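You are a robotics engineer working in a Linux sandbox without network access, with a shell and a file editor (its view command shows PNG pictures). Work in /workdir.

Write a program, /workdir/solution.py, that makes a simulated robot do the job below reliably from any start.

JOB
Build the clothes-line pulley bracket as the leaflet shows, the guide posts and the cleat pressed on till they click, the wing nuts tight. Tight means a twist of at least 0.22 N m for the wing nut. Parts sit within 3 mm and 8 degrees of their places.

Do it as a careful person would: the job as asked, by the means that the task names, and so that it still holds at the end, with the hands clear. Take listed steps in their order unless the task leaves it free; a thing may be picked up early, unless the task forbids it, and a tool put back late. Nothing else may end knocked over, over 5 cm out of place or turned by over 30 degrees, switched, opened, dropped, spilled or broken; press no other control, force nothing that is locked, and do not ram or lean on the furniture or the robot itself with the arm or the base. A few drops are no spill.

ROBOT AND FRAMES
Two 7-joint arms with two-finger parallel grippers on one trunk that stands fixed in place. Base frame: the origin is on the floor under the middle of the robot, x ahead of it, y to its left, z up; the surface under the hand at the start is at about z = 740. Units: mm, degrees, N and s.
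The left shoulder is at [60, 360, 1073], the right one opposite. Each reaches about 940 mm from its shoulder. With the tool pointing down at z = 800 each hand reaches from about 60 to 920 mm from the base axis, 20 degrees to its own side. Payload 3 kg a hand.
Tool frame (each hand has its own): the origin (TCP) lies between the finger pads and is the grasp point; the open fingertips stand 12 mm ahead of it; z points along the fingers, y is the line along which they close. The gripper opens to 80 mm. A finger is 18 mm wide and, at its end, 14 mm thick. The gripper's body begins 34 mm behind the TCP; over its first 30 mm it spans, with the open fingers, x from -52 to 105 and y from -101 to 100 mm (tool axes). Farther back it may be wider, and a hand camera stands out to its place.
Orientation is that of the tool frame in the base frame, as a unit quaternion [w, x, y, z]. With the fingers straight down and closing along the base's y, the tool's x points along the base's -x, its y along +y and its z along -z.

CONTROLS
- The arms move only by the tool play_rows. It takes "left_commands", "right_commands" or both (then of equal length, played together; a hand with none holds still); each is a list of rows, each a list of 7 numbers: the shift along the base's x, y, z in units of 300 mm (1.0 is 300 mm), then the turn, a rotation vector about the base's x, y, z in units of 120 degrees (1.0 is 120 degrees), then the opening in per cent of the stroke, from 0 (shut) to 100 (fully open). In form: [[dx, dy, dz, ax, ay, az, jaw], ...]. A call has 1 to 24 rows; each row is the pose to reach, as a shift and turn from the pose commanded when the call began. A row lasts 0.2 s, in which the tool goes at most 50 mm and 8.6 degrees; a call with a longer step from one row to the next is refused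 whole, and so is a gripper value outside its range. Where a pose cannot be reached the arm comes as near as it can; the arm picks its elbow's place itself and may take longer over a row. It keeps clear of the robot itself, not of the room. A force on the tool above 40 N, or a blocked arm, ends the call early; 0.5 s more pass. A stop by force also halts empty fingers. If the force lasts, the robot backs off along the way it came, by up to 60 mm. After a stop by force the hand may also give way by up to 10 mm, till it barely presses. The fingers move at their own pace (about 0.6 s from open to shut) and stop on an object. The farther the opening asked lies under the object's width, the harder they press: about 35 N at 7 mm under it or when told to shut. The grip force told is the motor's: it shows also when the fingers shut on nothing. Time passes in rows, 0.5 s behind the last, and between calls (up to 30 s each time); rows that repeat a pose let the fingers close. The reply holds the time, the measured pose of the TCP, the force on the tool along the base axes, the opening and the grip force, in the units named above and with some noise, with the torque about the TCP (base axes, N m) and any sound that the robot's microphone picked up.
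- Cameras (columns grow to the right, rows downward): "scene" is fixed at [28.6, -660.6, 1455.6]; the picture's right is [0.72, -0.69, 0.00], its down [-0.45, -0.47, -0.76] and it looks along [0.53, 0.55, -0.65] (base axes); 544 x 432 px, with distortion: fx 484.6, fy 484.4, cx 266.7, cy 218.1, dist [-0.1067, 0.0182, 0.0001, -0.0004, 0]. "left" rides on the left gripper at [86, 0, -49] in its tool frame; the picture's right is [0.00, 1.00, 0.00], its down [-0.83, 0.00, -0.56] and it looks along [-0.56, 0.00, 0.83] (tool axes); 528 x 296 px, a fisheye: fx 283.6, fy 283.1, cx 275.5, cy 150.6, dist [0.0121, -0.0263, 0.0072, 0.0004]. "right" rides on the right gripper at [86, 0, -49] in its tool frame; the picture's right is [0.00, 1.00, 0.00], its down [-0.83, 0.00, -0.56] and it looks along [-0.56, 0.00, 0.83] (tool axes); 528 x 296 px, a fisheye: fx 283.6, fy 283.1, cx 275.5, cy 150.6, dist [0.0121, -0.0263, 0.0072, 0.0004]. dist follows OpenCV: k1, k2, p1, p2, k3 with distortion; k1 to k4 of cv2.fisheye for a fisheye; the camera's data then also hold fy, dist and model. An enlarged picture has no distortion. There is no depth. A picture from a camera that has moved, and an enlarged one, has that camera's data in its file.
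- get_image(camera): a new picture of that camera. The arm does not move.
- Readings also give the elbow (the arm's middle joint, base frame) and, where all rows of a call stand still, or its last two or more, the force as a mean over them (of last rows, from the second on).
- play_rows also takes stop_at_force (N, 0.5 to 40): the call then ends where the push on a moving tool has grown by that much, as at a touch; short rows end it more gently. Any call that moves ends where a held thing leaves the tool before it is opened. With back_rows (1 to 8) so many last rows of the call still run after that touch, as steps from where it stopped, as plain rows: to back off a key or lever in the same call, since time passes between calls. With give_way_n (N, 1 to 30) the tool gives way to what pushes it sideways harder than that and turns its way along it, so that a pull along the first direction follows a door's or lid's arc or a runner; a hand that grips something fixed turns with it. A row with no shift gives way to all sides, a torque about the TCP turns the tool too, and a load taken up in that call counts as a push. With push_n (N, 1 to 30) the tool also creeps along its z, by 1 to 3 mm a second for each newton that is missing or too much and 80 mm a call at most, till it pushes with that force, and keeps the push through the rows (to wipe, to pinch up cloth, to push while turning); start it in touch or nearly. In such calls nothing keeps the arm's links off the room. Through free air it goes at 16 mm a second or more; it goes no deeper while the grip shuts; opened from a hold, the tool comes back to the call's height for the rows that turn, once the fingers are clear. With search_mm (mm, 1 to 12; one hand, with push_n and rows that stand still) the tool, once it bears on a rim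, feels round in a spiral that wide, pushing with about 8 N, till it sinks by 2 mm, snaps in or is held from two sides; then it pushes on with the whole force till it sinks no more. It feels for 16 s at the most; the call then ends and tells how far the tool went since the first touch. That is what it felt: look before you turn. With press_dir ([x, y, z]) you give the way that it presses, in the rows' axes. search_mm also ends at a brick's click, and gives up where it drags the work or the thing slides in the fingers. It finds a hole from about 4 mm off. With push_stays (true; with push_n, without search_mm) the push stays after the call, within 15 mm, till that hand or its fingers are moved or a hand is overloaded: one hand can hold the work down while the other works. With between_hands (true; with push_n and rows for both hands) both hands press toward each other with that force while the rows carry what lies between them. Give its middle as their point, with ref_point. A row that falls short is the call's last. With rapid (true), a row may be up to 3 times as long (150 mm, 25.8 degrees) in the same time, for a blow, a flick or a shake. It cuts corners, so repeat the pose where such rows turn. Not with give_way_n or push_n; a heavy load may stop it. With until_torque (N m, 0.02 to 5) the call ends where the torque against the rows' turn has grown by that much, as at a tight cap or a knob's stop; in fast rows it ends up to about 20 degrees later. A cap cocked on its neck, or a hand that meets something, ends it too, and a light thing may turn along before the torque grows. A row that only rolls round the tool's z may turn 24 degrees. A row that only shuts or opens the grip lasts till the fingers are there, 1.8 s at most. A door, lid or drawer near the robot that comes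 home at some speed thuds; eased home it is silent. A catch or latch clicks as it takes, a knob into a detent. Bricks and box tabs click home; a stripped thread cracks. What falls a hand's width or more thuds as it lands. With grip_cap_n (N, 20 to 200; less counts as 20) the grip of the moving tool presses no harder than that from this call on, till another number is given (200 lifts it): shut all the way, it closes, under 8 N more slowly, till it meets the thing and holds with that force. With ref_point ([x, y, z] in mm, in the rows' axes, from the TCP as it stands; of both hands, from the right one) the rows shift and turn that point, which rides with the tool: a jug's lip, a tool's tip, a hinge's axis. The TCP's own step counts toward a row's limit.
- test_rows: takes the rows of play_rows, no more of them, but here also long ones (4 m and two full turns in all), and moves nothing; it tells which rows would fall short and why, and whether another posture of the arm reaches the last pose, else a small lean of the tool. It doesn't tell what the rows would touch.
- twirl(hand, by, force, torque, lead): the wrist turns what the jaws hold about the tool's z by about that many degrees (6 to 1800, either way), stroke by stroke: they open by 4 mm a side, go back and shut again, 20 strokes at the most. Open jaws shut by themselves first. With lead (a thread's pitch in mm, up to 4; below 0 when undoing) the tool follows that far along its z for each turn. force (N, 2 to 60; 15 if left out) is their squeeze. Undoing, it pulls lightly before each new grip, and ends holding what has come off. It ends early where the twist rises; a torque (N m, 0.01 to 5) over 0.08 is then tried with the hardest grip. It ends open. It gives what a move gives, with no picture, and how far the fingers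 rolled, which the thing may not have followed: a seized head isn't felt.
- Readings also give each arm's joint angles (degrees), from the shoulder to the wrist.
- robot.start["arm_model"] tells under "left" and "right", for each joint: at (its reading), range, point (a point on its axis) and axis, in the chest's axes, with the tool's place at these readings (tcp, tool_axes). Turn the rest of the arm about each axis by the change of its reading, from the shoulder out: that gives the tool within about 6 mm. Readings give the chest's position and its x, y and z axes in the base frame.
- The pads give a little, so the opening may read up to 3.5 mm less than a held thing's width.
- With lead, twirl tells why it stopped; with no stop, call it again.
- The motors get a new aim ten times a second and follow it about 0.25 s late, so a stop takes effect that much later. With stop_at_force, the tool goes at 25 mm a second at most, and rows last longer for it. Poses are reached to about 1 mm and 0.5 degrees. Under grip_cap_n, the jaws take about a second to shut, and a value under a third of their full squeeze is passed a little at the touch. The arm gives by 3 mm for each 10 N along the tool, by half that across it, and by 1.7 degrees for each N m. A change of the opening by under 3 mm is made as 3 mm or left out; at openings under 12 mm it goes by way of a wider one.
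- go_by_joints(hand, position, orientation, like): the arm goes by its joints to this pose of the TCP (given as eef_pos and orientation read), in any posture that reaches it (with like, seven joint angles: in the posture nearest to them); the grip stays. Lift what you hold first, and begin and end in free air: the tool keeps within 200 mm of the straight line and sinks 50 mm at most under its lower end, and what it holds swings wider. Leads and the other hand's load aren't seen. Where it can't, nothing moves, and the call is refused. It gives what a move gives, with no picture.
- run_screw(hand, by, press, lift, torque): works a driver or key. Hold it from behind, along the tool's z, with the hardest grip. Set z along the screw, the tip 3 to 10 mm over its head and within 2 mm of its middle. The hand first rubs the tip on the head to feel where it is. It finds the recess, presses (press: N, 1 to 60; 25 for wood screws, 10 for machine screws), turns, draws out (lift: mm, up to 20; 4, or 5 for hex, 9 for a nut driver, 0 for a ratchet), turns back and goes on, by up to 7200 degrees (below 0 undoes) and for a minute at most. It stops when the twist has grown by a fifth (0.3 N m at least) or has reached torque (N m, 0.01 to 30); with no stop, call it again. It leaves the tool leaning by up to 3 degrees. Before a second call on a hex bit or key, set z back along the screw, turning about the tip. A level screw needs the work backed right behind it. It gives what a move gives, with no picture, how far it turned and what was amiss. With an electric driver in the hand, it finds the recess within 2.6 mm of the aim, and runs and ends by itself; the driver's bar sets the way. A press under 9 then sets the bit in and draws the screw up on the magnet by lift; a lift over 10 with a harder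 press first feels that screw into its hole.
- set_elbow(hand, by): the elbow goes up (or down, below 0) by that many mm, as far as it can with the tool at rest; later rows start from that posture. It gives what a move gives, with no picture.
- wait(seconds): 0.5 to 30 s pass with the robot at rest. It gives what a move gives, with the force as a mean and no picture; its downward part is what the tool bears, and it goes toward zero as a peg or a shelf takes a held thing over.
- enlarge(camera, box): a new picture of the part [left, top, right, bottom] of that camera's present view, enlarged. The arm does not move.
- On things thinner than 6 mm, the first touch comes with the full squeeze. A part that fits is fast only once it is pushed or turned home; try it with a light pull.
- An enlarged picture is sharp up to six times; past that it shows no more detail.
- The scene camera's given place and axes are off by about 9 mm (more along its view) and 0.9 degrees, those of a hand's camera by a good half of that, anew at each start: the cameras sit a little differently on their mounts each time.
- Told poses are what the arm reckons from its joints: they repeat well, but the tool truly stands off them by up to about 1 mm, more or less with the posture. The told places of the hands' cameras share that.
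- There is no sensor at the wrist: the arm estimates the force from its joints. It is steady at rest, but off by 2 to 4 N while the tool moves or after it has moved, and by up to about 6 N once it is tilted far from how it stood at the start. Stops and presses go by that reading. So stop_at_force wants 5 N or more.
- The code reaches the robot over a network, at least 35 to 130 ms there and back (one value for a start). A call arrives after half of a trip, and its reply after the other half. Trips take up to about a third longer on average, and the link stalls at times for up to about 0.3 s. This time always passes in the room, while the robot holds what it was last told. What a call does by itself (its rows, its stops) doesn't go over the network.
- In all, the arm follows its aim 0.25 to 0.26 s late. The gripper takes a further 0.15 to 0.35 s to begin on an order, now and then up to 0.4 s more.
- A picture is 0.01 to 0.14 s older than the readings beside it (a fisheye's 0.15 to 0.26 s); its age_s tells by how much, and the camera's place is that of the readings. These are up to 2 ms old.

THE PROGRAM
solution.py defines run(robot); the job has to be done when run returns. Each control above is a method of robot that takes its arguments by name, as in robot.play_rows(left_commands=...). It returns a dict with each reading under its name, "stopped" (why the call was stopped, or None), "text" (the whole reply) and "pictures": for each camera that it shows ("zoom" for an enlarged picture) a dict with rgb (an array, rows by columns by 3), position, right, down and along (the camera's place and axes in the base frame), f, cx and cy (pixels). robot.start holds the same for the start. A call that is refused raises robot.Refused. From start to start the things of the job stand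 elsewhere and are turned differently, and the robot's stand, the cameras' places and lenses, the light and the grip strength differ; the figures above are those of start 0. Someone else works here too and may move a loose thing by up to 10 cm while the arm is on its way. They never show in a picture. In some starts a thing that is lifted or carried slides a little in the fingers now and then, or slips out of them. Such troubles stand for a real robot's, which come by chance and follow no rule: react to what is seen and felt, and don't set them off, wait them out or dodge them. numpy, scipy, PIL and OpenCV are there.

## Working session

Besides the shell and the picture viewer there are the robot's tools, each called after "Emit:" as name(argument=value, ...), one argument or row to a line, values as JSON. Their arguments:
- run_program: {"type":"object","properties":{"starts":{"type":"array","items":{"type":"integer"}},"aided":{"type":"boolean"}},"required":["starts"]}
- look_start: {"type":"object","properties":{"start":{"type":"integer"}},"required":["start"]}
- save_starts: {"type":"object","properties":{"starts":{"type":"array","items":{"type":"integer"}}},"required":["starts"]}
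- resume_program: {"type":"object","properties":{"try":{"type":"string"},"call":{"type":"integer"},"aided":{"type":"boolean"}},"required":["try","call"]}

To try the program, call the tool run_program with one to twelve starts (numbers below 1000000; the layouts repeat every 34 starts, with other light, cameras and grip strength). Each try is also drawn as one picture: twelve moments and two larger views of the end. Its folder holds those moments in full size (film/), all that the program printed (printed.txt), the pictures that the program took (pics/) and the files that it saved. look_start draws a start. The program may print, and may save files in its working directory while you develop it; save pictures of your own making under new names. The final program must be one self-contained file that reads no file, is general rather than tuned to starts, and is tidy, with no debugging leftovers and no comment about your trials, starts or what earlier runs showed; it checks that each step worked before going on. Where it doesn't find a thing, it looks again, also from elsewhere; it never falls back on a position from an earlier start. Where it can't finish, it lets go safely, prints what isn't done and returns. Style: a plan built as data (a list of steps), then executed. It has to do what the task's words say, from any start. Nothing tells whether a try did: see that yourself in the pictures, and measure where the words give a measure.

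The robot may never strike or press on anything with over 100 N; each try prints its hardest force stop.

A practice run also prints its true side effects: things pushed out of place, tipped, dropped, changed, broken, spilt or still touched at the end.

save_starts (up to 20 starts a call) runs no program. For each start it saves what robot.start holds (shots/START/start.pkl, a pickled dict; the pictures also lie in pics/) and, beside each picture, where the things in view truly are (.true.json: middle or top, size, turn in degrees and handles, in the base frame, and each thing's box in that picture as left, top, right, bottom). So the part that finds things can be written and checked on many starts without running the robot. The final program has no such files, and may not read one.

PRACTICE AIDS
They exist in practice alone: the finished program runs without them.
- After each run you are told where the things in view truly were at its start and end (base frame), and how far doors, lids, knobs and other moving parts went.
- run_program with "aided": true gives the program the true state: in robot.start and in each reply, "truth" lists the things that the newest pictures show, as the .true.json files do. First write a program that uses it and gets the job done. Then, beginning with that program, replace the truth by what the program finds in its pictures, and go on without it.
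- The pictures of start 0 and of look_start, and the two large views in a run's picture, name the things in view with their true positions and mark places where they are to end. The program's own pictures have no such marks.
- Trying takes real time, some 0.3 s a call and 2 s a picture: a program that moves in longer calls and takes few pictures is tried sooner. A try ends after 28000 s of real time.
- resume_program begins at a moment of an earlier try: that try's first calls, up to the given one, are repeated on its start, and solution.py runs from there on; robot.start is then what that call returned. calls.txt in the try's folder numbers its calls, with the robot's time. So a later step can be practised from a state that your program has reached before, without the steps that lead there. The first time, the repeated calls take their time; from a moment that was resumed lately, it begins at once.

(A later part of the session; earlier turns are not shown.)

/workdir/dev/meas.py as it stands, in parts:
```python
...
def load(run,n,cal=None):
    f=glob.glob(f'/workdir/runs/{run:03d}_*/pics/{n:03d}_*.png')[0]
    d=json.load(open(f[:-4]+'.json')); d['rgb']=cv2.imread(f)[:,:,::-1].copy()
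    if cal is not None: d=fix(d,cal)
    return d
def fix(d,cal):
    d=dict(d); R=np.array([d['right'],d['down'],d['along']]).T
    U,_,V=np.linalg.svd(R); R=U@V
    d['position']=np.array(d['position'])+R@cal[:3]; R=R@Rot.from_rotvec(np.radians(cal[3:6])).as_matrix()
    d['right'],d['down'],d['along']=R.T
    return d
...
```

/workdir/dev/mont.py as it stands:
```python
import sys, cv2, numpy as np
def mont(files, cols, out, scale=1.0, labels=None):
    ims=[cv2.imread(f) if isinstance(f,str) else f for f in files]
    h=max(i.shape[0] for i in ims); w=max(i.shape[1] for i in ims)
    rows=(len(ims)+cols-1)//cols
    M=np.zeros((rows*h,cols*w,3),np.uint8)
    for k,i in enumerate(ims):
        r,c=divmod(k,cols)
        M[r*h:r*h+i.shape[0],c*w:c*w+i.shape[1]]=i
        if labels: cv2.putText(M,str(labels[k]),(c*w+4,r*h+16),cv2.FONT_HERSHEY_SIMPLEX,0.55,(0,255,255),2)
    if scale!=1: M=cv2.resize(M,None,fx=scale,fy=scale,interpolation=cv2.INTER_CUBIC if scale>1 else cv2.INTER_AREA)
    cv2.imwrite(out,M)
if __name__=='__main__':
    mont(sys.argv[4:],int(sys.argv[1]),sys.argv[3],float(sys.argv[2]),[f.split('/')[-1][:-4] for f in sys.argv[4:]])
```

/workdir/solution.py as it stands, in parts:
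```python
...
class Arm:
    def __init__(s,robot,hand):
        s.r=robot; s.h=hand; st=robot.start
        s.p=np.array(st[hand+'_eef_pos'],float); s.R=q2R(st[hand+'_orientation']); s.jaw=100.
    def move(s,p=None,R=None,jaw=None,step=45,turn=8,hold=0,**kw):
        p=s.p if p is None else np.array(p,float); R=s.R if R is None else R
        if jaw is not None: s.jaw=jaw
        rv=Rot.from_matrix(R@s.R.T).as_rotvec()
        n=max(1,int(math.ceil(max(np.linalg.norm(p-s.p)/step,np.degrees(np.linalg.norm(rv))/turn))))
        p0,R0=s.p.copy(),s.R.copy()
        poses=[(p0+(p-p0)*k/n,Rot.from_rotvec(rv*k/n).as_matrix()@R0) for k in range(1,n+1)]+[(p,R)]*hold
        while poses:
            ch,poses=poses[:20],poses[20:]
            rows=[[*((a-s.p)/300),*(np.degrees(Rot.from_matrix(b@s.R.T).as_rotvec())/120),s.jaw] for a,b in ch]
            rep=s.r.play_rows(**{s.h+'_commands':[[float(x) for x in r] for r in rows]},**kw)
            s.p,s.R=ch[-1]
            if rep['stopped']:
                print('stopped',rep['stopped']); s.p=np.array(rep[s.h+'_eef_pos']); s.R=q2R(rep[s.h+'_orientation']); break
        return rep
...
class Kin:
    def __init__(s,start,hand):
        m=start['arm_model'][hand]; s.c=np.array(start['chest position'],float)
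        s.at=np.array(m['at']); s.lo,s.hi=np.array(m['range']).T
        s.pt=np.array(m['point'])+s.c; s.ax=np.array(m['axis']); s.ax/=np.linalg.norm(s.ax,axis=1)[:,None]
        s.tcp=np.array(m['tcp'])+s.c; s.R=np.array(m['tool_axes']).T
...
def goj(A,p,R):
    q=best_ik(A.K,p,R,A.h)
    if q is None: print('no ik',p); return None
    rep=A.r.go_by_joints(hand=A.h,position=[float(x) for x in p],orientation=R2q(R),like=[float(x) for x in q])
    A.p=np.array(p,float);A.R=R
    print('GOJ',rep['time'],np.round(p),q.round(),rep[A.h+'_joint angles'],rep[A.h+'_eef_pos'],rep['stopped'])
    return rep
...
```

View /workdir/dev/a.png

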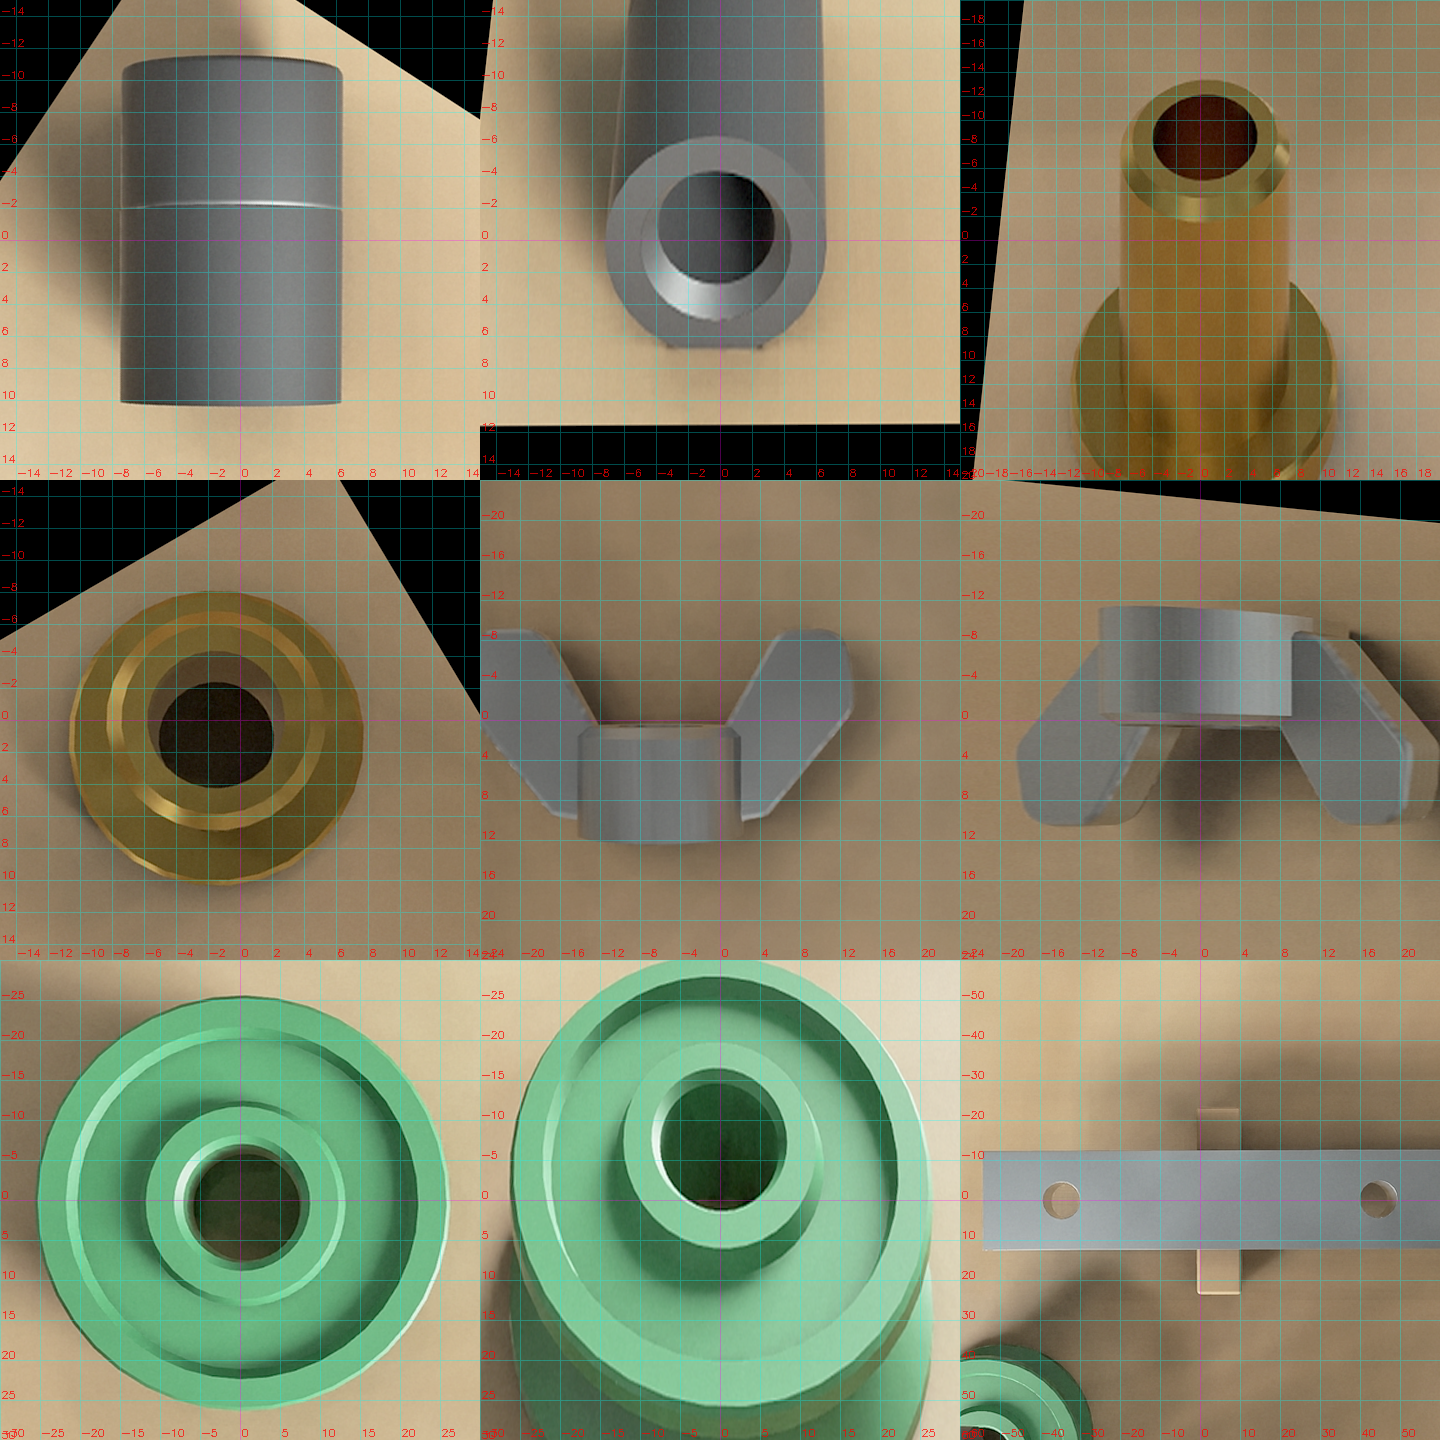

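```bash
mkdir -p /workdir/src; cd /workdir/src; cat > 10_geometry.py <<'E'
import math
from dataclasses import dataclass, field

import cv2
import numpy as np
from scipy.spatial import ConvexHull
from scipy.spatial.transform import Rotation

TABLE = 740.0
EX, EY, EZ = np.eye(3)


class Trouble(Exception):
    """One attempt at a step went wrong."""


# ---------------------------------------------------------------- poses (4 x 4, mm and degrees)

def shift(x=0.0, y=0.0, z=0.0):
    pose = np.eye(4)
    pose[:3, 3] = x, y, z
    return pose


def turn(x=0.0, y=0.0, z=0.0):
    """A turn by a rotation vector."""
    pose = np.eye(4)
    pose[:3, :3] = cv2.Rodrigues(np.radians([x, y, z]))[0]
    return pose


def inverse(pose):
    back = np.eye(4)
    back[:3, :3] = pose[:3, :3].T
    back[:3, 3] = -pose[:3, :3].T @ pose[:3, 3]
    return back


def carry(pose, points):
    return np.asarray(points, float) @ pose[:3, :3].T + pose[:3, 3]


def place_of(pose):
    return pose[:3, 3].copy()


def moved_to(pose, place):
    return shift(*(place - place_of(pose))) @ pose


def turn_between(old, new):
    return Rotation.from_matrix(new[:3, :3] @ old[:3, :3].T).as_rotvec(degrees=True)


def nudged(pose, change):
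    """The pose shifted by change[:3] and turned about its own origin by change[3:6]."""
    return moved_to(turn(*change[3:6]) @ pose, place_of(pose) + change[:3])


def length(vector):
    return float(np.linalg.norm(vector))


def bearing(vector):
    return math.degrees(math.atan2(vector[1], vector[0]))


def toward(angle):
    return np.array([math.cos(math.radians(angle)), math.sin(math.radians(angle)), 0.0])


def wrapped(angle, period=360.0):
    return (angle + period / 2) % period - period / 2


def tool_pose(place, heading, tilt=0.0):
    """Fingers down, the camera's side facing `heading`; a positive tilt raises the camera."""
    return shift(*place) @ turn(z=heading) @ turn(y=-tilt) @ np.diag([1.0, -1.0, -1.0, 1.0])


# ---------------------------------------------------------------- arm kinematics

class Kinematics:
    def __init__(self, model, chest):
        self.zero = np.array(model["at"], float)
        self.low, self.high = np.array(model["range"], float).T
        self.points = carry(chest, model["point"])
        axes = np.array(model["axis"], float) @ chest[:3, :3].T
        self.axes = axes / np.linalg.norm(axes, axis=1, keepdims=True)
        tool = shift(*model["tcp"])
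        tool[:3, :3] = Rotation.from_matrix(np.array(model["tool_axes"]).T).as_matrix()
        self.tool = chest @ tool
        self.shoulder = self.points[0]

    def forward(self, joints):
        """The tool's pose, and each joint's place and axis."""
        turns = Rotation.from_rotvec(self.axes * (joints - self.zero)[:, None], degrees=True).as_matrix()
        steps = np.tile(np.eye(4), (7, 1, 1))
        steps[:, :3, :3] = turns
        steps[:, :3, 3] = self.points - np.einsum("ijk,ik->ij", turns, self.points)
        for index in range(1, 7):
            steps[index] = steps[index - 1] @ steps[index]
        points = np.einsum("ijk,ik->ij", steps[:, :3, :3], self.points) + steps[:, :3, 3]
        return steps[6] @ self.tool, points, np.einsum("ijk,ik->ij", steps[:, :3, :3], self.axes)

    def solve(self, pose, seed, relax=True):
        """Joint angles for the pose, starting from seed; None when it is out of reach."""
        joints = np.array(seed, float)
        middle, half = (self.high + self.low) / 2, (self.high - self.low) / 2
        for count in range(30):
            tool, points, axes = self.forward(joints)
            error = np.r_[(pose[:3, 3] - tool[:3, 3]) / 200, np.radians(turn_between(tool, pose))]
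            relaxing = relax and count < 14
            if length(error) < 1e-3 and not relaxing:
                return joints
            jacobian = np.vstack([np.cross(axes, tool[:3, 3] - points).T / 200, axes.T])
            back = jacobian.T @ np.linalg.inv(jacobian @ jacobian.T + 1e-3 * np.eye(6))
            change = back @ error
            if relaxing:
                used = (joints - middle) / half
                pull = -0.8 * used ** 5
                pull[[2, 4]] -= used[[2, 4]] * (0.5, 0.1)
                change += pull - back @ (jacobian @ pull)
            change *= min(1.0, 0.5 / max(np.abs(change).max(), 1e-9))
            joints = np.clip(joints + np.degrees(change), self.low + 7, self.high - 7)
        return None

    def strain(self, joints):
        """Small for an easy posture: far from the limits, elbow up and not stretched."""
        margin = np.minimum(joints - self.low, self.high - joints)
        stretch = max(0.0, 60 - joints[3]) + max(0.0, 20 - abs(joints[5]))
        return float(np.maximum(0, 30 - margin).sum() + stretch + 0.5 * abs(joints[2]) + 0.1 * abs(joints[4]))

    def posture(self, pose):
        """The easiest joint angles for the pose, or None."""
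        wrist = place_of(pose) - 207 * pose[:3, 2]
        if length(wrist - self.shoulder) > 800:
            return None
        sense = np.sign(self.axes[0, 2])
        swing = bearing(wrist - self.shoulder)
        roll = sense * (swing + 180 - bearing(pose[:3, 0]))
        rolls = [r for r in (wrapped(roll) - 360, wrapped(roll)) if self.low[6] - 60 < r < self.high[6] + 60]
        found = [self.solve(pose, [sense * swing, 35, 0, 105, 0, 50, r]) for r in rolls]
        return min((joints for joints in found if joints is not None), key=self.strain, default=None)
E
cat > 20_shapes.py <<'E'


# ---------------------------------------------------------------- shapes

def box(xs, ys, zs):
    return np.array([(x, y, z) for x in xs for y in ys for z in zs], float)


def ring(radius, z, x=0.0, sides=32):
    angles = np.arange(sides) * 2 * math.pi / sides
    return np.c_[x + radius * np.cos(angles), radius * np.sin(angles), np.full(sides, float(z))]


def lathe(*profile, x=0.0, sides=32):
    return np.vstack([ring(radius, z, x, sides) for radius, z in profile])


def slab(outline, thickness):
    return np.array([(x, side * thickness / 2, z) for x, z in outline for side in (-1, 1)], float)


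class Shape:
    """Convex pieces and the mouths of their holes, as points along every edge."""

    def __init__(self, pieces, mouths=(), spacing=1.0):
        self.pieces = pieces
        self.corners = np.vstack(pieces)
        self.faces = []
        rows = []
        for index, corners in enumerate(pieces):
            hull = ConvexHull(corners)
            self.faces.append(np.unique(hull.equations.round(5), axis=0))
            for face, neighbours in enumerate(hull.neighbors):
                for other in neighbours[neighbours > face]:
                    sides = hull.equations[[face, other], :3]
                    if sides[0] @ sides[1] < 0.9999:
                        ends = corners[np.intersect1d(hull.simplices[face], hull.simplices[other])]
                        rows += self._along(*ends, sides, index, sides[0] @ sides[1] < 0.5, spacing)
        for loop, up in mouths:
            for start, end in zip(loop, np.roll(loop, 1, axis=0)):
                rows += self._along(start, end, [up * EZ, up * EZ], -1, True, spacing)
        points, tangents, sides, owners, sharp, weights = (np.array(column) for column in zip(*rows))
        keep = np.ones(len(points), bool)
        for index, faces in enumerate(self.faces):
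            buried = (points @ faces[:, :3].T + faces[:, 3]).max(1) < 0.05
            keep &= ~buried | (owners == index) | (owners < 0)
        self.points, self.tangents, self.sides = points[keep], tangents[keep], sides[keep]
        self.sharp, self.weights = sharp[keep], weights[keep]

    @staticmethod
    def _along(start, end, sides, owner, sharp, spacing):
        span = length(end - start)
        count = max(1, round(span / spacing))
        return [(start + (end - start) * (k + 0.5) / count, (end - start) / span, sides, owner, sharp,
                 span / count / spacing) for k in range(count)]

    def hides(self, points, eye):
        hidden = np.zeros(len(points), bool)
        for faces in self.faces:
            depth = points @ faces[:, :3].T + faces[:, 3] + 0.1
            rate = (eye - points) @ faces[:, :3].T
            crossing = -depth / np.where(np.abs(rate) < 1e-9, 1e-9, rate)
            enters = np.where(rate < 0, crossing, 0).max(1)
            hidden |= np.maximum(enters, 0) < np.where(rate >= 0, crossing, 1).min(1)
        return hidden

    def edges(self, eye):
        """Points, tangents and weights of the edges seen from `eye`; creases count less than outlines."""
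        facing = np.einsum("ijk,ik->ij", self.sides, eye - self.points) > 0
        outline = facing[:, 0] != facing[:, 1]
        seen = np.flatnonzero(outline | (facing[:, 0] & self.sharp))
        seen = seen[~self.hides(self.points[seen], eye)]
        return self.points[seen], self.tangents[seen], self.weights[seen] * np.where(outline[seen], 1.0, 0.4)


# The bracket's frame: origin on the table under the middle peg, x toward the free end.
DECK, PEG_TOP, STUD_TOP, TONGUE_TOP = 18.0, 29.0, 59.5, 28.0
PEGS, STUDS, TONGUE = (-80.0, 0.0, 80.0), (-120.0, -40.0, 40.0, 120.0), 176.0
WING = [(7, 2.2), (10, 2.4), (19.7, 13.5), (20, 17), (18.3, 20.5), (16.5, 21), (13.2, 20.8), (7, 11.6)]

BRACKET_PIECES = [
    np.vstack([box((-196, 194), (-17, 17), (0.7, DECK - 0.7)), box((-196, 193.5), (-16.3, 16.3), (0, DECK))]),
    box((194, 197), (-16.5, 16.5), (0.5, DECK - 0.5)),
    box((-201, -196), (-50, 50), (0, 62)),
    slab([(-196, DECK), (-170, DECK), (-196, DECK + 30)], 4),
    slab([(TONGUE + x, z) for x, z in ((-3.7, DECK), (3.7, DECK), (-3.7, 26), (3.7, 26), (-2.5, TONGUE_TOP),
                                      (2.5, TONGUE_TOP))], 16),
    *[lathe((3.5, DECK), (3.5, PEG_TOP - 1.5), (2.3, PEG_TOP), x=x, sides=16) for x in PEGS],
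    *[lathe((4, DECK), (4, STUD_TOP - 2), (2.9, STUD_TOP), x=x, sides=16) for x in STUDS],
]
SHAPES = {
    "post": Shape([lathe((7, 0), (7, 20.6), (6.6, 21))]),
    "bush": Shape([lathe((11, 0), (11, 2.1), (10.5, 2.6)), lathe((7, 2.6), (7, 20.5), (5.8, 22))],
                  [(ring(4.35, 22), 1)]),
    "pulley": Shape([lathe((25.9, 1), (25.9, 2.5), (20, 8.5)), lathe((20, 8.5), (25.9, 14.5), (25.9, 16)),
                     lathe((11.3, 0), (11.3, 17))], [(ring(7.4, 16), 1)], 1.5),
    "bar": Shape([box((-140, 140), (-12.5, 12.5), (0, 8))], [(ring(4.65, 8, x, 16), 1) for x in STUDS], 1.5),
    "nut": Shape([lathe((8, 0), (8, 10.6), (7.2, 11.6)), slab(WING, 4), slab([(-x, z) for x, z in WING], 4)]),
    "cleat": Shape([box((-12, 12), (-7, 7), (0, 16)),
                    slab([(-12, 16), (12, 16), (-26, 22), (26, 22), (-26, 25), (26, 25)], 14)]),
    "bracket": Shape(BRACKET_PIECES, spacing=1.5),
}
E
cat > 30_vision.py <<'E'


# ---------------------------------------------------------------- pictures and outline fitting

class View:
    """An enlarged picture; `mount` corrects the camera's told place and axes."""

    def __init__(self, picture, mount):
        self.rgb = np.ascontiguousarray(picture["rgb"])
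        self.focal = float(picture["f"])
        self.centre = np.array([picture["cx"], picture["cy"]], float)
        self.size = np.array(self.rgb.shape[1::-1])
        self.told = shift(*picture["position"])
        axes = np.array([picture["right"], picture["down"], picture["along"]], float).T
        self.told[:3, :3] = Rotation.from_matrix(axes).as_matrix()
        self.remount(mount)
        self.fingers = None
        tone = np.log(self.rgb.astype(np.float32) + 25)
        crisp = cv2.GaussianBlur(tone, (0, 0), 1.2) - cv2.GaussianBlur(tone, (0, 0), 4.0)
        self.slopes = [cv2.Sobel(crisp, cv2.CV_32F, *order, scale=1 / 8) for order in ((1, 0), (0, 1))]
        self.grain = max(float(np.median(np.linalg.norm(self.slopes[0], axis=2))), 0.0012)

    def remount(self, mount):
        self.camera = self.camera_for(mount)

    def camera_for(self, mount):
        return self.told @ nudged(np.eye(4), mount)

    def pixels(self, pose, points, camera=None):
        local = carry(inverse(self.camera if camera is None else camera) @ pose, points)
        return self.centre + self.focal * local[..., :2] / np.maximum(local[..., 2:], 1.0)

    def on_level(self, pixels, z):
        flat = (np.asarray(pixels, float) - self.centre) / self.focal
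        rays = np.concatenate([flat, np.ones_like(flat[..., :1])], -1) @ self.camera[:3, :3].T
        eye = place_of(self.camera)
        return eye + rays * (z - eye[2]) / np.minimum(rays[..., 2:], -1e-3)

    def scale_at(self, point):
        """Pixels per mm."""
        return self.focal / carry(inverse(self.camera), point)[2]

    def edges(self, shape, pose, others=()):
        """Points (in the shape's frame), pixels, normals and weights of the edges in this picture."""
        eye = place_of(self.camera)
        points, tangents, weights = shape.edges(carry(inverse(pose), eye))
        pixels = self.pixels(pose, points)
        ahead = self.pixels(pose, points + 0.1 * tangents) - pixels
        span = np.linalg.norm(ahead, axis=1) + 1e-9
        weights = weights * np.minimum(1, span / np.percentile(span, 80))
        seen = ((pixels > 4) & (pixels < self.size - 5)).all(1)
        for other, other_pose in [*others, *([self.fingers] if self.fingers else [])]:
            back = inverse(other_pose)
            seen &= ~other.hides(carry(back @ pose, points), carry(back, eye))
        return points[seen], pixels[seen], (ahead[:, ::-1] * (1, -1) / span[:, None])[seen], weights[seen]

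    def nearest_edges(self, pixels, normals, reach):
        """For each point, how far along its normal the picture has an edge, and how surely (0 to 1)."""
        steps = np.arange(-math.ceil(reach) - 1, math.ceil(reach) + 2)
        where = (pixels[:, None] + steps[None, :, None] * normals[:, None]).astype(np.float32)
        across, down = (cv2.remap(slope, where, None, cv2.INTER_LINEAR) for slope in self.slopes)
        nx, ny = normals[:, None, None, 0], normals[:, None, None, 1]
        strength = np.linalg.norm(across * nx + down * ny, axis=2)
        clean = strength - 1.2 * np.linalg.norm(across * ny - down * nx, axis=2)
        before, here, after = strength[:, :-2], strength[:, 1:-1], strength[:, 2:]
        sure = np.clip(clean[:, 1:-1] / (4 * self.grain) - 0.3, 0, 1) * ((here >= before) & (here > after))
        merit = sure * np.sqrt(here) * np.exp(-0.5 * (steps[1:-1] / reach) ** 2)
        pick = np.arange(len(pixels)), merit.argmax(1)
        bend = np.minimum(before[pick] + after[pick] - 2 * here[pick], -1e-9)
        fine = np.clip(0.5 * (before[pick] - after[pick]) / bend, -0.5, 0.5)
        return steps[1:-1][pick[1]] + fine, sure[pick]

    def silhouette(self, shape, pose):
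        mask = np.zeros(self.rgb.shape[:2], np.uint8)
        for corners in shape.pieces:
            pixels = np.clip(self.pixels(pose, corners), -9000, 9000)
            cv2.fillConvexPoly(mask, cv2.convexHull(np.round(pixels).astype(np.int32)), 1)
        return mask


def fit_outline(shape, views, pose_of, leeway, reaches=(2.5, 1.5, 0.8, 0.5, 0.4), others=(), mount_of=None):
    """The parameters, each kept within about its leeway, for which the shape's edges lie on the pictures'."""
    leeway = np.array(leeway, float)
    values = np.zeros(len(leeway))
    for reach in reaches:
        matches = []
        for view in views:
            if mount_of:
                view.remount(mount_of(values))
            points, pixels, normals, weights = view.edges(shape, pose_of(values), others)
            if len(points) < 8:
                continue
            scale = view.scale_at(carry(pose_of(values), points.mean(0)))
            offsets, sure = view.nearest_edges(pixels, normals, max(2.0, reach * scale))
            matches.append((view, points, normals / scale, pixels + offsets[:, None] * normals, weights * sure))
        if not matches:
            break

        def misses(trial):
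            pose = pose_of(trial)
            return np.concatenate([
                ((view.pixels(pose, points, mount_of and view.camera_for(mount_of(trial))) - goal) * normals).sum(1)
                for view, points, normals, goal, _ in matches])

        weights = np.concatenate([match[4] for match in matches])
        base, start = misses(values), values.copy()
        slopes = np.array([(misses(values + step) - base) / 1e-3 for step in 1e-3 * np.eye(len(values))]).T
        for width in (1.0, 0.5, 0.3, 0.3):
            trust = weights / (1 + ((base + slopes @ (values - start)) / (width * reach)) ** 2) / 0.3 ** 2
            normal = slopes.T @ (slopes * trust[:, None]) + np.diag(leeway ** -2)
            values = np.linalg.solve(normal, slopes.T @ (trust * (slopes @ start - base)))
    return values


def support(shape, view, pose, others=(), within=0.45):
    """The share of the shape's edges that the picture shows within so many mm."""
    points, pixels, normals, weights = view.edges(shape, pose, others)
    if len(points) < 8:
        return 0.0
    reach = max(1.5, within * view.scale_at(carry(pose, points.mean(0))))
    offsets, sure = view.nearest_edges(pixels, normals, reach)
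    return float((weights * sure * (np.abs(offsets) <= reach)).sum() / weights.sum())


def refine(shape, view, pose, leeway, others=(), **options):
    """The pose fitted to the picture, with a leeway for each shift and turn (0 holds it)."""
    free = np.flatnonzero(leeway)

    def pose_of(values):
        change = np.zeros(6)
        change[free] = values
        return nudged(pose, change)

    return pose_of(fit_outline(shape, [view], pose_of, np.array(leeway, float)[free], others=others, **options))


def best_matches(shape, view, poses, reach, others=(), count=4):
    """Slides each pose up to `reach` mm over the picture; the best few, moved to where they match."""
    pitch, bins = 3, 12
    scale = view.scale_at(place_of(poses[0]))
    span = max(1, round(reach * scale / pitch))
    across, down = view.slopes
    xx, xy, yy = (across * across).sum(2), (across * down).sum(2), (down * down).sum(2)
    maps = []
    for angle in np.arange(bins) * math.pi / bins:
        along = xx * math.cos(angle) ** 2 + xy * math.sin(2 * angle) + yy * math.sin(angle) ** 2
        clean = np.sqrt(np.maximum(along, 0)) - 1.5 * np.sqrt(np.maximum(xx + yy - along, 0))
        sure = cv2.dilate(np.clip(clean / (5 * view.grain) - 0.4, 0, 1), np.ones((5, 5), np.uint8))
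        maps.append(np.pad(cv2.GaussianBlur(sure, (0, 0), 1.5)[::pitch, ::pitch], span + 1))
    windows = np.lib.stride_tricks.sliding_window_view(np.array(maps), (2 * span + 1,) * 2, axis=(1, 2))
    found = []
    for pose in poses:
        points, pixels, normals, weights = view.edges(shape, pose, others)
        if len(points) < 8:
            continue
        some = slice(None, None, 1 + len(points) // 200)
        columns, rows = np.round(pixels[some] / pitch).astype(int).T + 1
        which = np.round(np.arctan2(normals[some, 1], normals[some, 0]) * bins / math.pi).astype(int) % bins
        scores = np.tensordot(weights[some] / weights[some].sum(), windows[which, rows, columns], 1)
        row, column = np.unravel_index(scores.argmax(), scores.shape)
        middle = carry(pose, points.mean(0))
        there = view.on_level(view.pixels(np.eye(4), middle) + pitch * np.array([column - span, row - span]),
                              middle[2])
        found.append((float(scores.max()), shift(*(there - middle)) @ pose))
    return [pose for _, pose in sorted(found, key=lambda match: -match[0])[:count]]
E
cd ../dev; cat > lib.py <<'E'
import glob,json,sys,time,pickle,os
exec(''.join(open(f).read() for f in sorted(glob.glob('/workdir/src/*.py'))))
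from mont import mont
np.set_printoptions(suppress=True,linewidth=200,precision=2)
def rundir(run): return glob.glob(f'/workdir/runs/{run:03d}_*')[0]
def pic(run,n):
    f=glob.glob(rundir(run)+f'/pics/{n:03d}_zoom.png')[0]
    d=json.load(open(f[:-4]+'.json')); d['rgb']=cv2.imread(f)[:,:,::-1].copy(); return d
def zooms(run): return sorted(int(os.path.basename(f).split('_')[0]) for f in glob.glob(rundir(run)+'/pics/*_zoom.png'))
def draw(view,shape,pose,im=None,others=(),txt=None):
    im=view.rgb[:,:,::-1].copy() if im is None else im
    pts,px,n,w=view.edges(shape,pose,others)
    for p,ww in zip(px,w): cv2.circle(im,tuple(np.round(p*8).astype(int)),8,(255,0,255) if ww>.5 else (255,255,0),-1,cv2.LINE_AA,3)
    if txt: cv2.putText(im,txt,(4,im.shape[0]-8),0,0.7,(0,255,255),2)
    return im
E
cat > t1.py <<'E'
from lib import *
t=time.time()
cal=np.array([4.7,5.4,-0.25,-0.28,0,0.2])
V=lambda n:View(pic(7,n),cal)
# calibration from several objects
objs=[('pulley',shift(652.7,336.2,740),[13,18,24,29,34,38,43,48,53]),
 ('bar',shift(619,44,754)@turn(z=-106),[125,129,134]),
 ('bracket',shift(492,-14,740)@turn(z=-93),[78,82,87,92,97,101,106,111,116,120]),
 ('post',shift(459,269,747)@turn(z=56)@turn(y=-90)@shift(z=-10.5),[58,62,68,72]),
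 ('bush',shift(405,-185,740),[138,143]),
 ('nut',shift(665,-151,748)@turn(z=180)@turn(x=90)@shift(z=-10.5),[148,152])]
ims=[]
for k,P,ids in objs:
    for n in ids:
        v=V(n); t=time.time()
        p=best_matches(SHAPES[k],v,[P],6)[0]
        p=refine(SHAPES[k],v,p,[5,5,3,0,0,3])
        print(k,n,(place_of(p)-place_of(P)),turn_between(P,p),round(support(SHAPES[k],v,p),2),round(v.grain,4),round(time.time()-t,2))
        if n in(13,53,125,129,82,92,120,116,72,143,148,152): ims.append(draw(v,SHAPES[k],p))
mont(ims,4,'a.png',0.9)
E
python3 t1.py
```

```text
pulley 13 [ 0.45 -0.33 -3.08] [ 0.    0.   -0.75] 0.89 0.0026 0.05
pulley 18 [ 0.12 -1.23 -1.95] [ 0.    0.   -0.34] 0.92 0.0026 0.05
pulley 24 [-0.24  0.4  -2.37] [ 0.    0.   -0.14] 0.92 0.0027 0.05
pulley 29 [-0.24  0.54 -0.98] [0.   0.   0.12] 0.93 0.0029 0.05
pulley 34 [ 0.95 -0.3  -1.2 ] [ 0.   0.  -0.2] 0.89 0.0022 0.05
pulley 38 [ 1.26 -0.23 -1.97] [0.   0.   0.37] 0.9 0.0023 0.05
pulley 43 [ 0.04  0.26 -0.2 ] [ 0.   0.  -0.7] 0.89 0.0028 0.05
pulley 48 [-0.29  0.13 -1.85] [ 0.    0.   -0.21] 0.96 0.0026 0.05
pulley 53 [ 0.59  1.24 -1.53] [ 0.    0.   -0.29] 0.9 0.0026 0.05
bar 125 [-0.51 -0.05 -0.95] [ 0.    0.   -0.24] 0.98 0.0029 0.04
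bar 129 [-0.16 -0.39 -1.61] [ 0.    0.   -0.31] 1.0 0.0031 0.04
bar 134 [-0.91 -0.32 -1.38] [ 0.    0.   -0.27] 0.99 0.0032 0.05
bracket 78 [-1.69 -1.26 -1.78] [ 0.    0.   -0.16] 0.9 0.0026 0.08
bracket 82 [ 0.97 -1.33 -2.99] [ 0.    0.   -0.19] 0.81 0.0028 0.09
bracket 87 [-0.5  -0.06  4.45] [ 0.    0.   -0.04] 0.9 0.0026 0.08
bracket 92 [ 0.78 -0.55  0.44] [0.   0.   0.93] 0.79 0.0028 0.08
bracket 97 [-0.59 -0.22  4.31] [ 0.    0.   -0.05] 0.91 0.0029 0.08
bracket 101 [-0.23 -0.25  0.46] [0. 0. 0.] 0.88 0.0033 0.08
bracket 106 [-0.07  0.31  2.91] [ 0.    0.   -0.04] 0.92 0.0029 0.07
bracket 111 [-0.82 -0.41  0.68] [ 0.    0.   -0.07] 0.96 0.0033 0.08
bracket 116 [-0.63  0.1   3.97] [0. 0. 0.] 0.92 0.0029 0.07
bracket 120 [-3.04 -0.74  1.47] [ 0.    0.   -0.07] 0.91 0.0031 0.08
post 58 [-0.69  0.11 -1.36] [0.   0.   0.22] 1.0 0.0022 0.04
post 62 [-0.92 -0.   -1.27] [0.   0.   0.77] 1.0 0.0022 0.04
post 68 [-1.85  0.19 -1.02] [-0.    0.   -0.36] 1.0 0.0021 0.05
post 72 [-0.55 -0.2  -0.76] [0.   0.   0.17] 1.0 0.0024 0.04
bush 138 [-1.51 -0.17 -0.86] [ 0.    0.   -0.07] 0.98 0.0035 0.05
bush 143 [-1.37  0.38 -1.07] [0.   0.   0.35] 0.98 0.0036 0.04
nut 148 [-1.24  0.67 -1.04] [-0.    0.    0.65] 0.87 0.0033 0.05
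nut 152 [-1.68  0.04 -1.13] [-0.   -0.    0.41] 0.84 0.0031 0.05
```

View /workdir/dev/a.png

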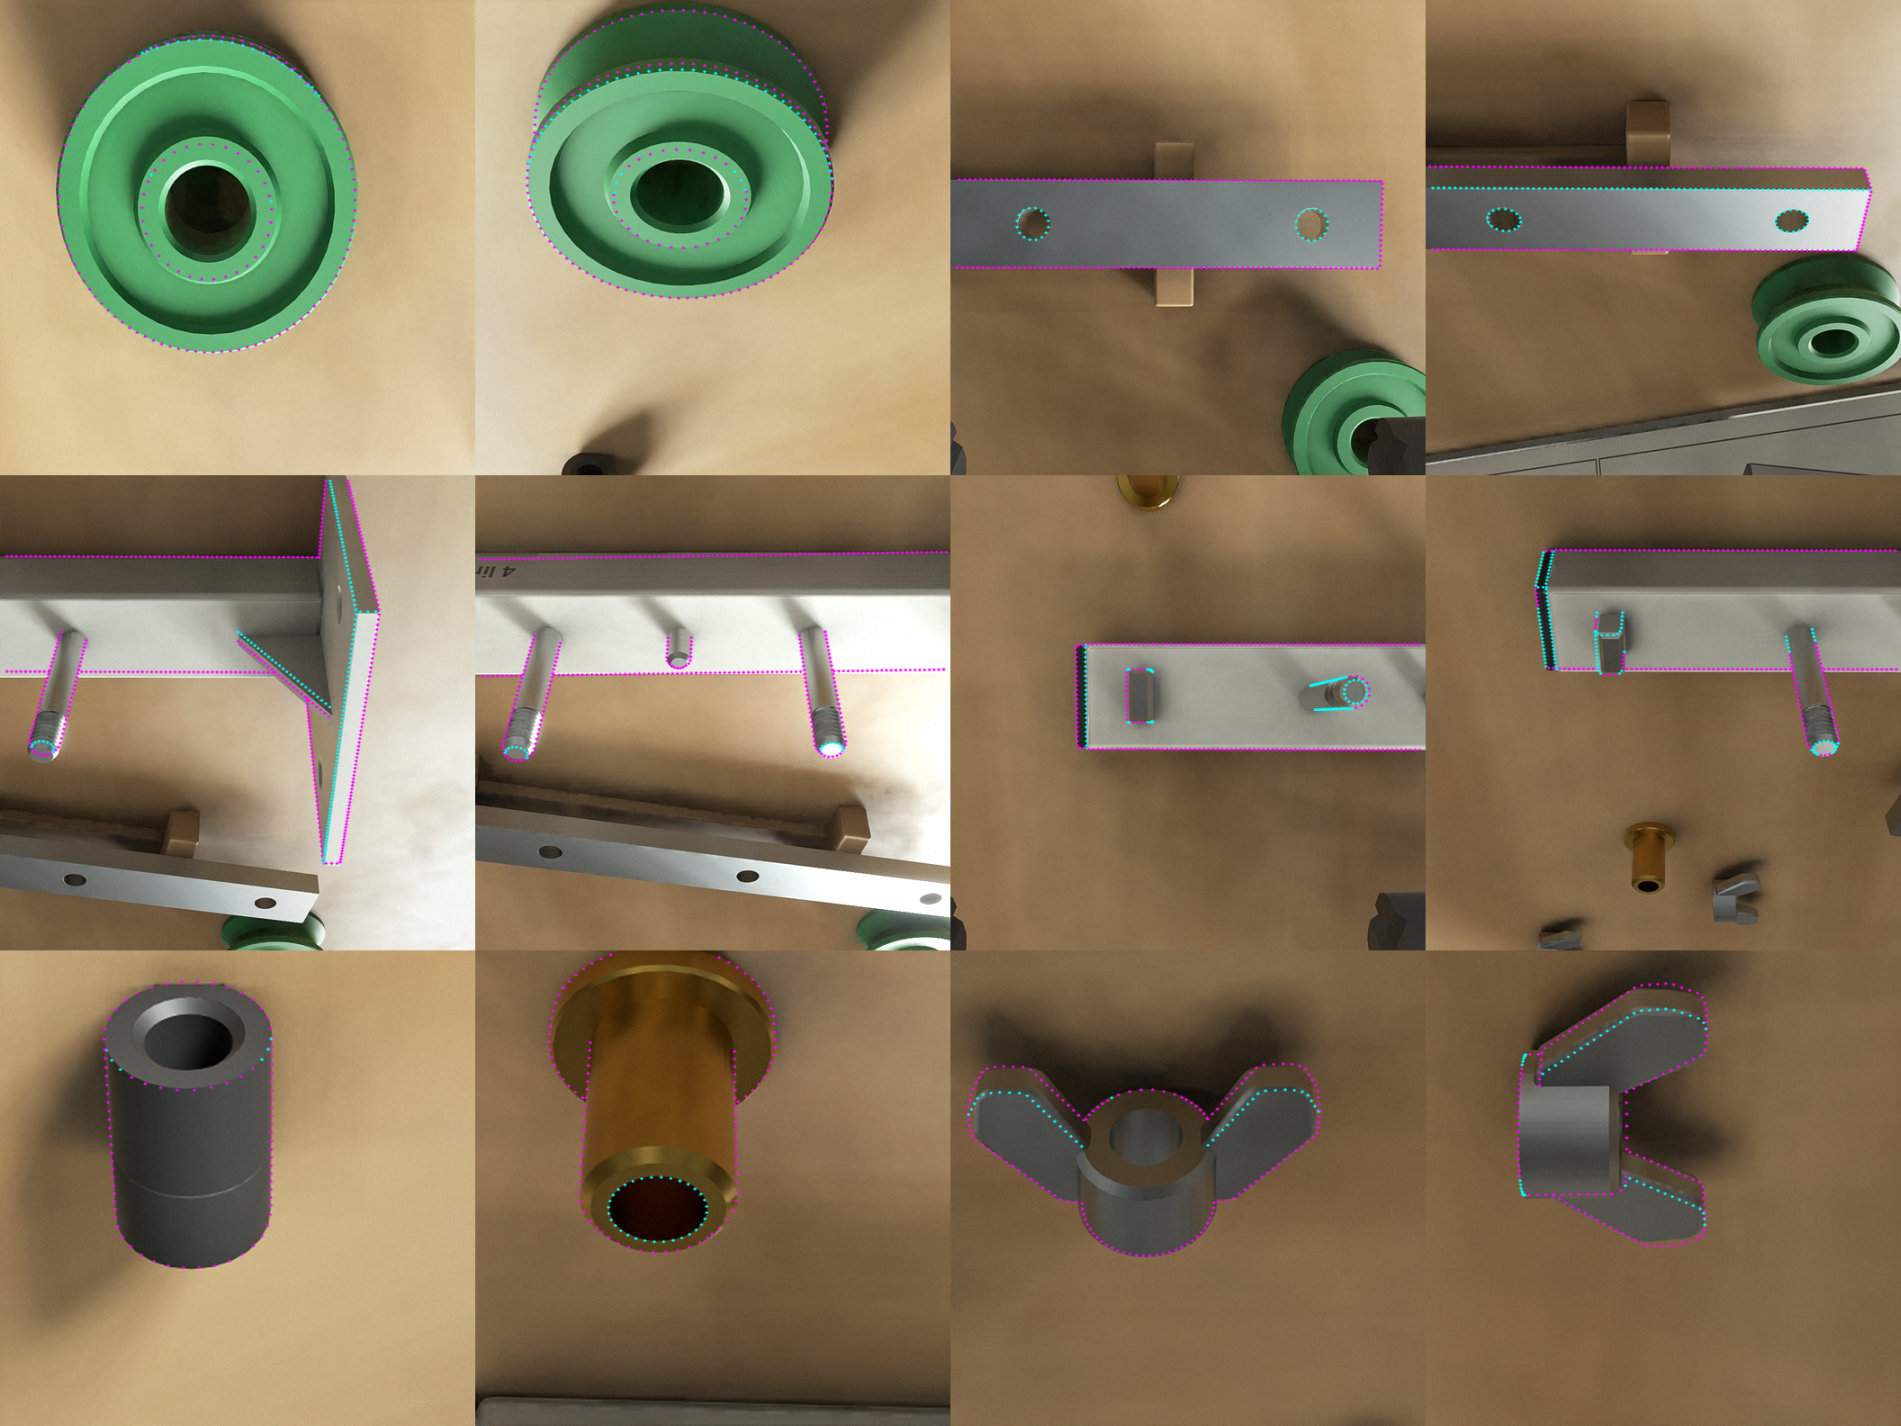

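```bash
cd /workdir/src; cat > 40_arm.py <<'E'


# ---------------------------------------------------------------- one arm

def finger_pieces(opening):
    pieces = []
    for side in (-1, 1):
        def span(inner, outer):
            return side * (opening / 2 + inner), side * (opening / 2 + outer)
        pieces.append(box((-9.6, 9.6), span(-0.6, 16), (-6.8, 12.4)))
        pieces.append(np.vstack([box((-10, 10), span(8, 19), (-5,)), box((-12, 12), span(12, 38), (-36,))]))
    return pieces


class Arm:
    def __init__(self, robot, hand):
        start = robot.start
        self.robot, self.hand = robot, hand
        chest = shift(*start["chest position"])
        chest[:3, :3] = np.array(start["chest axes"]).T
        self.kinematics = Kinematics(start["arm_model"][hand], chest)
        self._note(start)
        self.aim = self.pose
        self.jaw = 80.0
        self.mount = np.zeros(6)
        self.lens = start["pictures"][hand]
        self.camera = inverse(self.pose) @ View(self.lens, self.mount).told

    def _note(self, reply):
        def reading(name):
            return np.array(reply[f"{self.hand}_{name}"], float)
        self.pose = shift(*reading("eef_pos"))
        self.pose[:3, :3] = Rotation.from_quat(np.roll(reading("orientation"), -1)).as_matrix()
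        self.joints, self.force, self.moment = reading("joint angles"), reading("force"), reading("moment")
        self.width = float(reading("gripper_width"))
        self.reply = reply
        return reply

    def call(self, name, **arguments):
        return self._note(getattr(self.robot, name)(**arguments))

    def play(self, poses, **options):
        """Plays one row for each pose; tells why the call was stopped, if it was."""
        rows = [[*((place_of(pose) - place_of(self.aim)) / 300), *(turn_between(self.aim, pose) / 120),
                 self.jaw / 0.8] for pose in poses]
        reply = self.call("play_rows", **{f"{self.hand}_commands": np.array(rows).tolist()}, **options)
        self.aim = self.pose if reply["stopped"] or "push_n" in options else poses[-1]
        return reply["stopped"]

    def glide(self, pose, step=45.0, rest=0, **options):
        """Goes to the pose in a straight line."""
        change = np.r_[place_of(pose) - place_of(self.aim), turn_between(self.aim, pose)]
        count = max(1, math.ceil(max(length(change[:3]) / step, length(change[3:]) / 8.2)))
        poses = [nudged(self.aim, change * (k + 1) / count) for k in range(count)] + [pose] * rest
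        for first in range(0, len(poses), 24):
            stopped = self.play(poses[first:first + 24], **options)
            if stopped:
                return stopped
        return None

    def settle(self, pose, within=0.3):
        """Takes out what is left between the measured pose and the wanted one."""
        for _ in range(3):
            miss = np.r_[place_of(pose) - place_of(self.pose), turn_between(self.pose, pose)]
            if length(miss[:2]) < within and abs(miss[2]) < 2 * within and length(miss[3:]) < within:
                break
            if length(miss) > 5:
                raise Trouble("the hand did not get to its place")
            self.play([nudged(self.aim, miss)] * 2)
        self.aim = pose

    def set_jaw(self, opening, **options):
        self.jaw = float(np.clip(opening, 0, 80))
        return self.play([self.aim], **options)

    def swing(self, pose, joints):
        """Goes to the pose by the joints, into the given posture."""
        orientation = np.roll(Rotation.from_matrix(pose[:3, :3]).as_quat(), 1)
        reply = self.call("go_by_joints", hand=self.hand, position=place_of(pose).tolist(),
                          orientation=orientation.tolist(), like=joints.tolist())
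        self.aim = self.pose if reply["stopped"] else pose
        return reply["stopped"]

    def lens_pixel(self, x, y):
        """Where a direction (x, y, 1) in the camera's frame lies in its fisheye picture."""
        lens, radius = self.lens, math.hypot(x, y) + 1e-9
        angle = math.atan(radius)
        bent = angle * (1 + sum(k * angle ** (2 * n + 2) for n, k in enumerate(lens["dist"])))
        return lens["cx"] + lens["f"] * bent * x / radius, lens["cy"] + lens["fy"] * bent * y / radius

    def look(self, point, radius):
        """An enlarged picture that reaches about `radius` mm round the point."""
        local = carry(inverse(self.pose @ self.camera @ nudged(np.eye(4), self.mount)), point)
        x, y, half = np.array([local[0], local[1], radius]) / max(local[2], 20.0)
        rows, columns = self.lens["rgb"].shape[:2]
        (left, one), (right, other) = self.lens_pixel(x - half, y), self.lens_pixel(x + half, y)
        row = np.clip((one + other) / 2, 5, rows - 5)
        frame = np.clip(left, 0, columns - 20), row - 5, np.clip(right, 20, columns), row + 5
        reply = self.robot.enlarge(camera=self.hand, box=[int(round(value)) for value in frame])
        view = View(reply["pictures"]["zoom"], self.mount)
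        view.fingers = Shape(finger_pieces(self.width), spacing=50), self.pose
        return view
E
cd ../dev; cat > mk.sh <<'E'
#!/bin/bash
# builds solution.py from src and an optional experiment file
cd /workdir; cat src/*.py $@ > solution.py; python3 -m py_compile solution.py
E
chmod +x mk.sh; cat > exp1.py <<'E'

def go(A,pose):
    q=A.kinematics.posture(pose)
    if q is None: print('NOIK',place_of(pose)); return False
    try: s=A.swing(pose,q)
    except A.robot.Refused as e: print('REF',e); return False
    if s: print('STOP',s)
    return True
def run(robot):
    L,R=Arm(robot,'left'),Arm(robot,'right')
    T={t['name']:t for t in robot.start['truth']}
    print(robot.start['truth'])
    park={L:tool_pose([330,520,1080],180),R:tool_pose([330,-520,1080],180)}
    go(R,park[R])
    for A,y,ys in [(L,280,(100,440)),(R,-220,(-60,-370))]:
        go(A,tool_pose([560,y,1110],180,28))
        for yy in ys: A.look([520,yy,TABLE],240); print('SURVEY',A.hand)
        go(A,tool_pose([650,y,1110],180,5))
        for yy in ys: A.look([800,yy,TABLE],230); print('SURVEY',A.hand)
        if 'keeper bar' in T:
            b=T['keeper bar']; c=np.array(b['centre']); e=toward(b['yaw'])
            if (e[1]>0)!=(A is L): e=-e
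            P=c+e*80
            for h,dz,d in [(180,110,0),(-80 if A is R else 80,110,0),(120 if A is R else -120,110,0),(180,110,-70)]:
                if go(A,tool_pose(P+[d-20,0,dz],h)): A.look(P,75); print('CAL',A.hand,A.reply['time'])
        go(A,park[A])
E
./mk.sh dev/exp1.py
```

```text
(no output)
```

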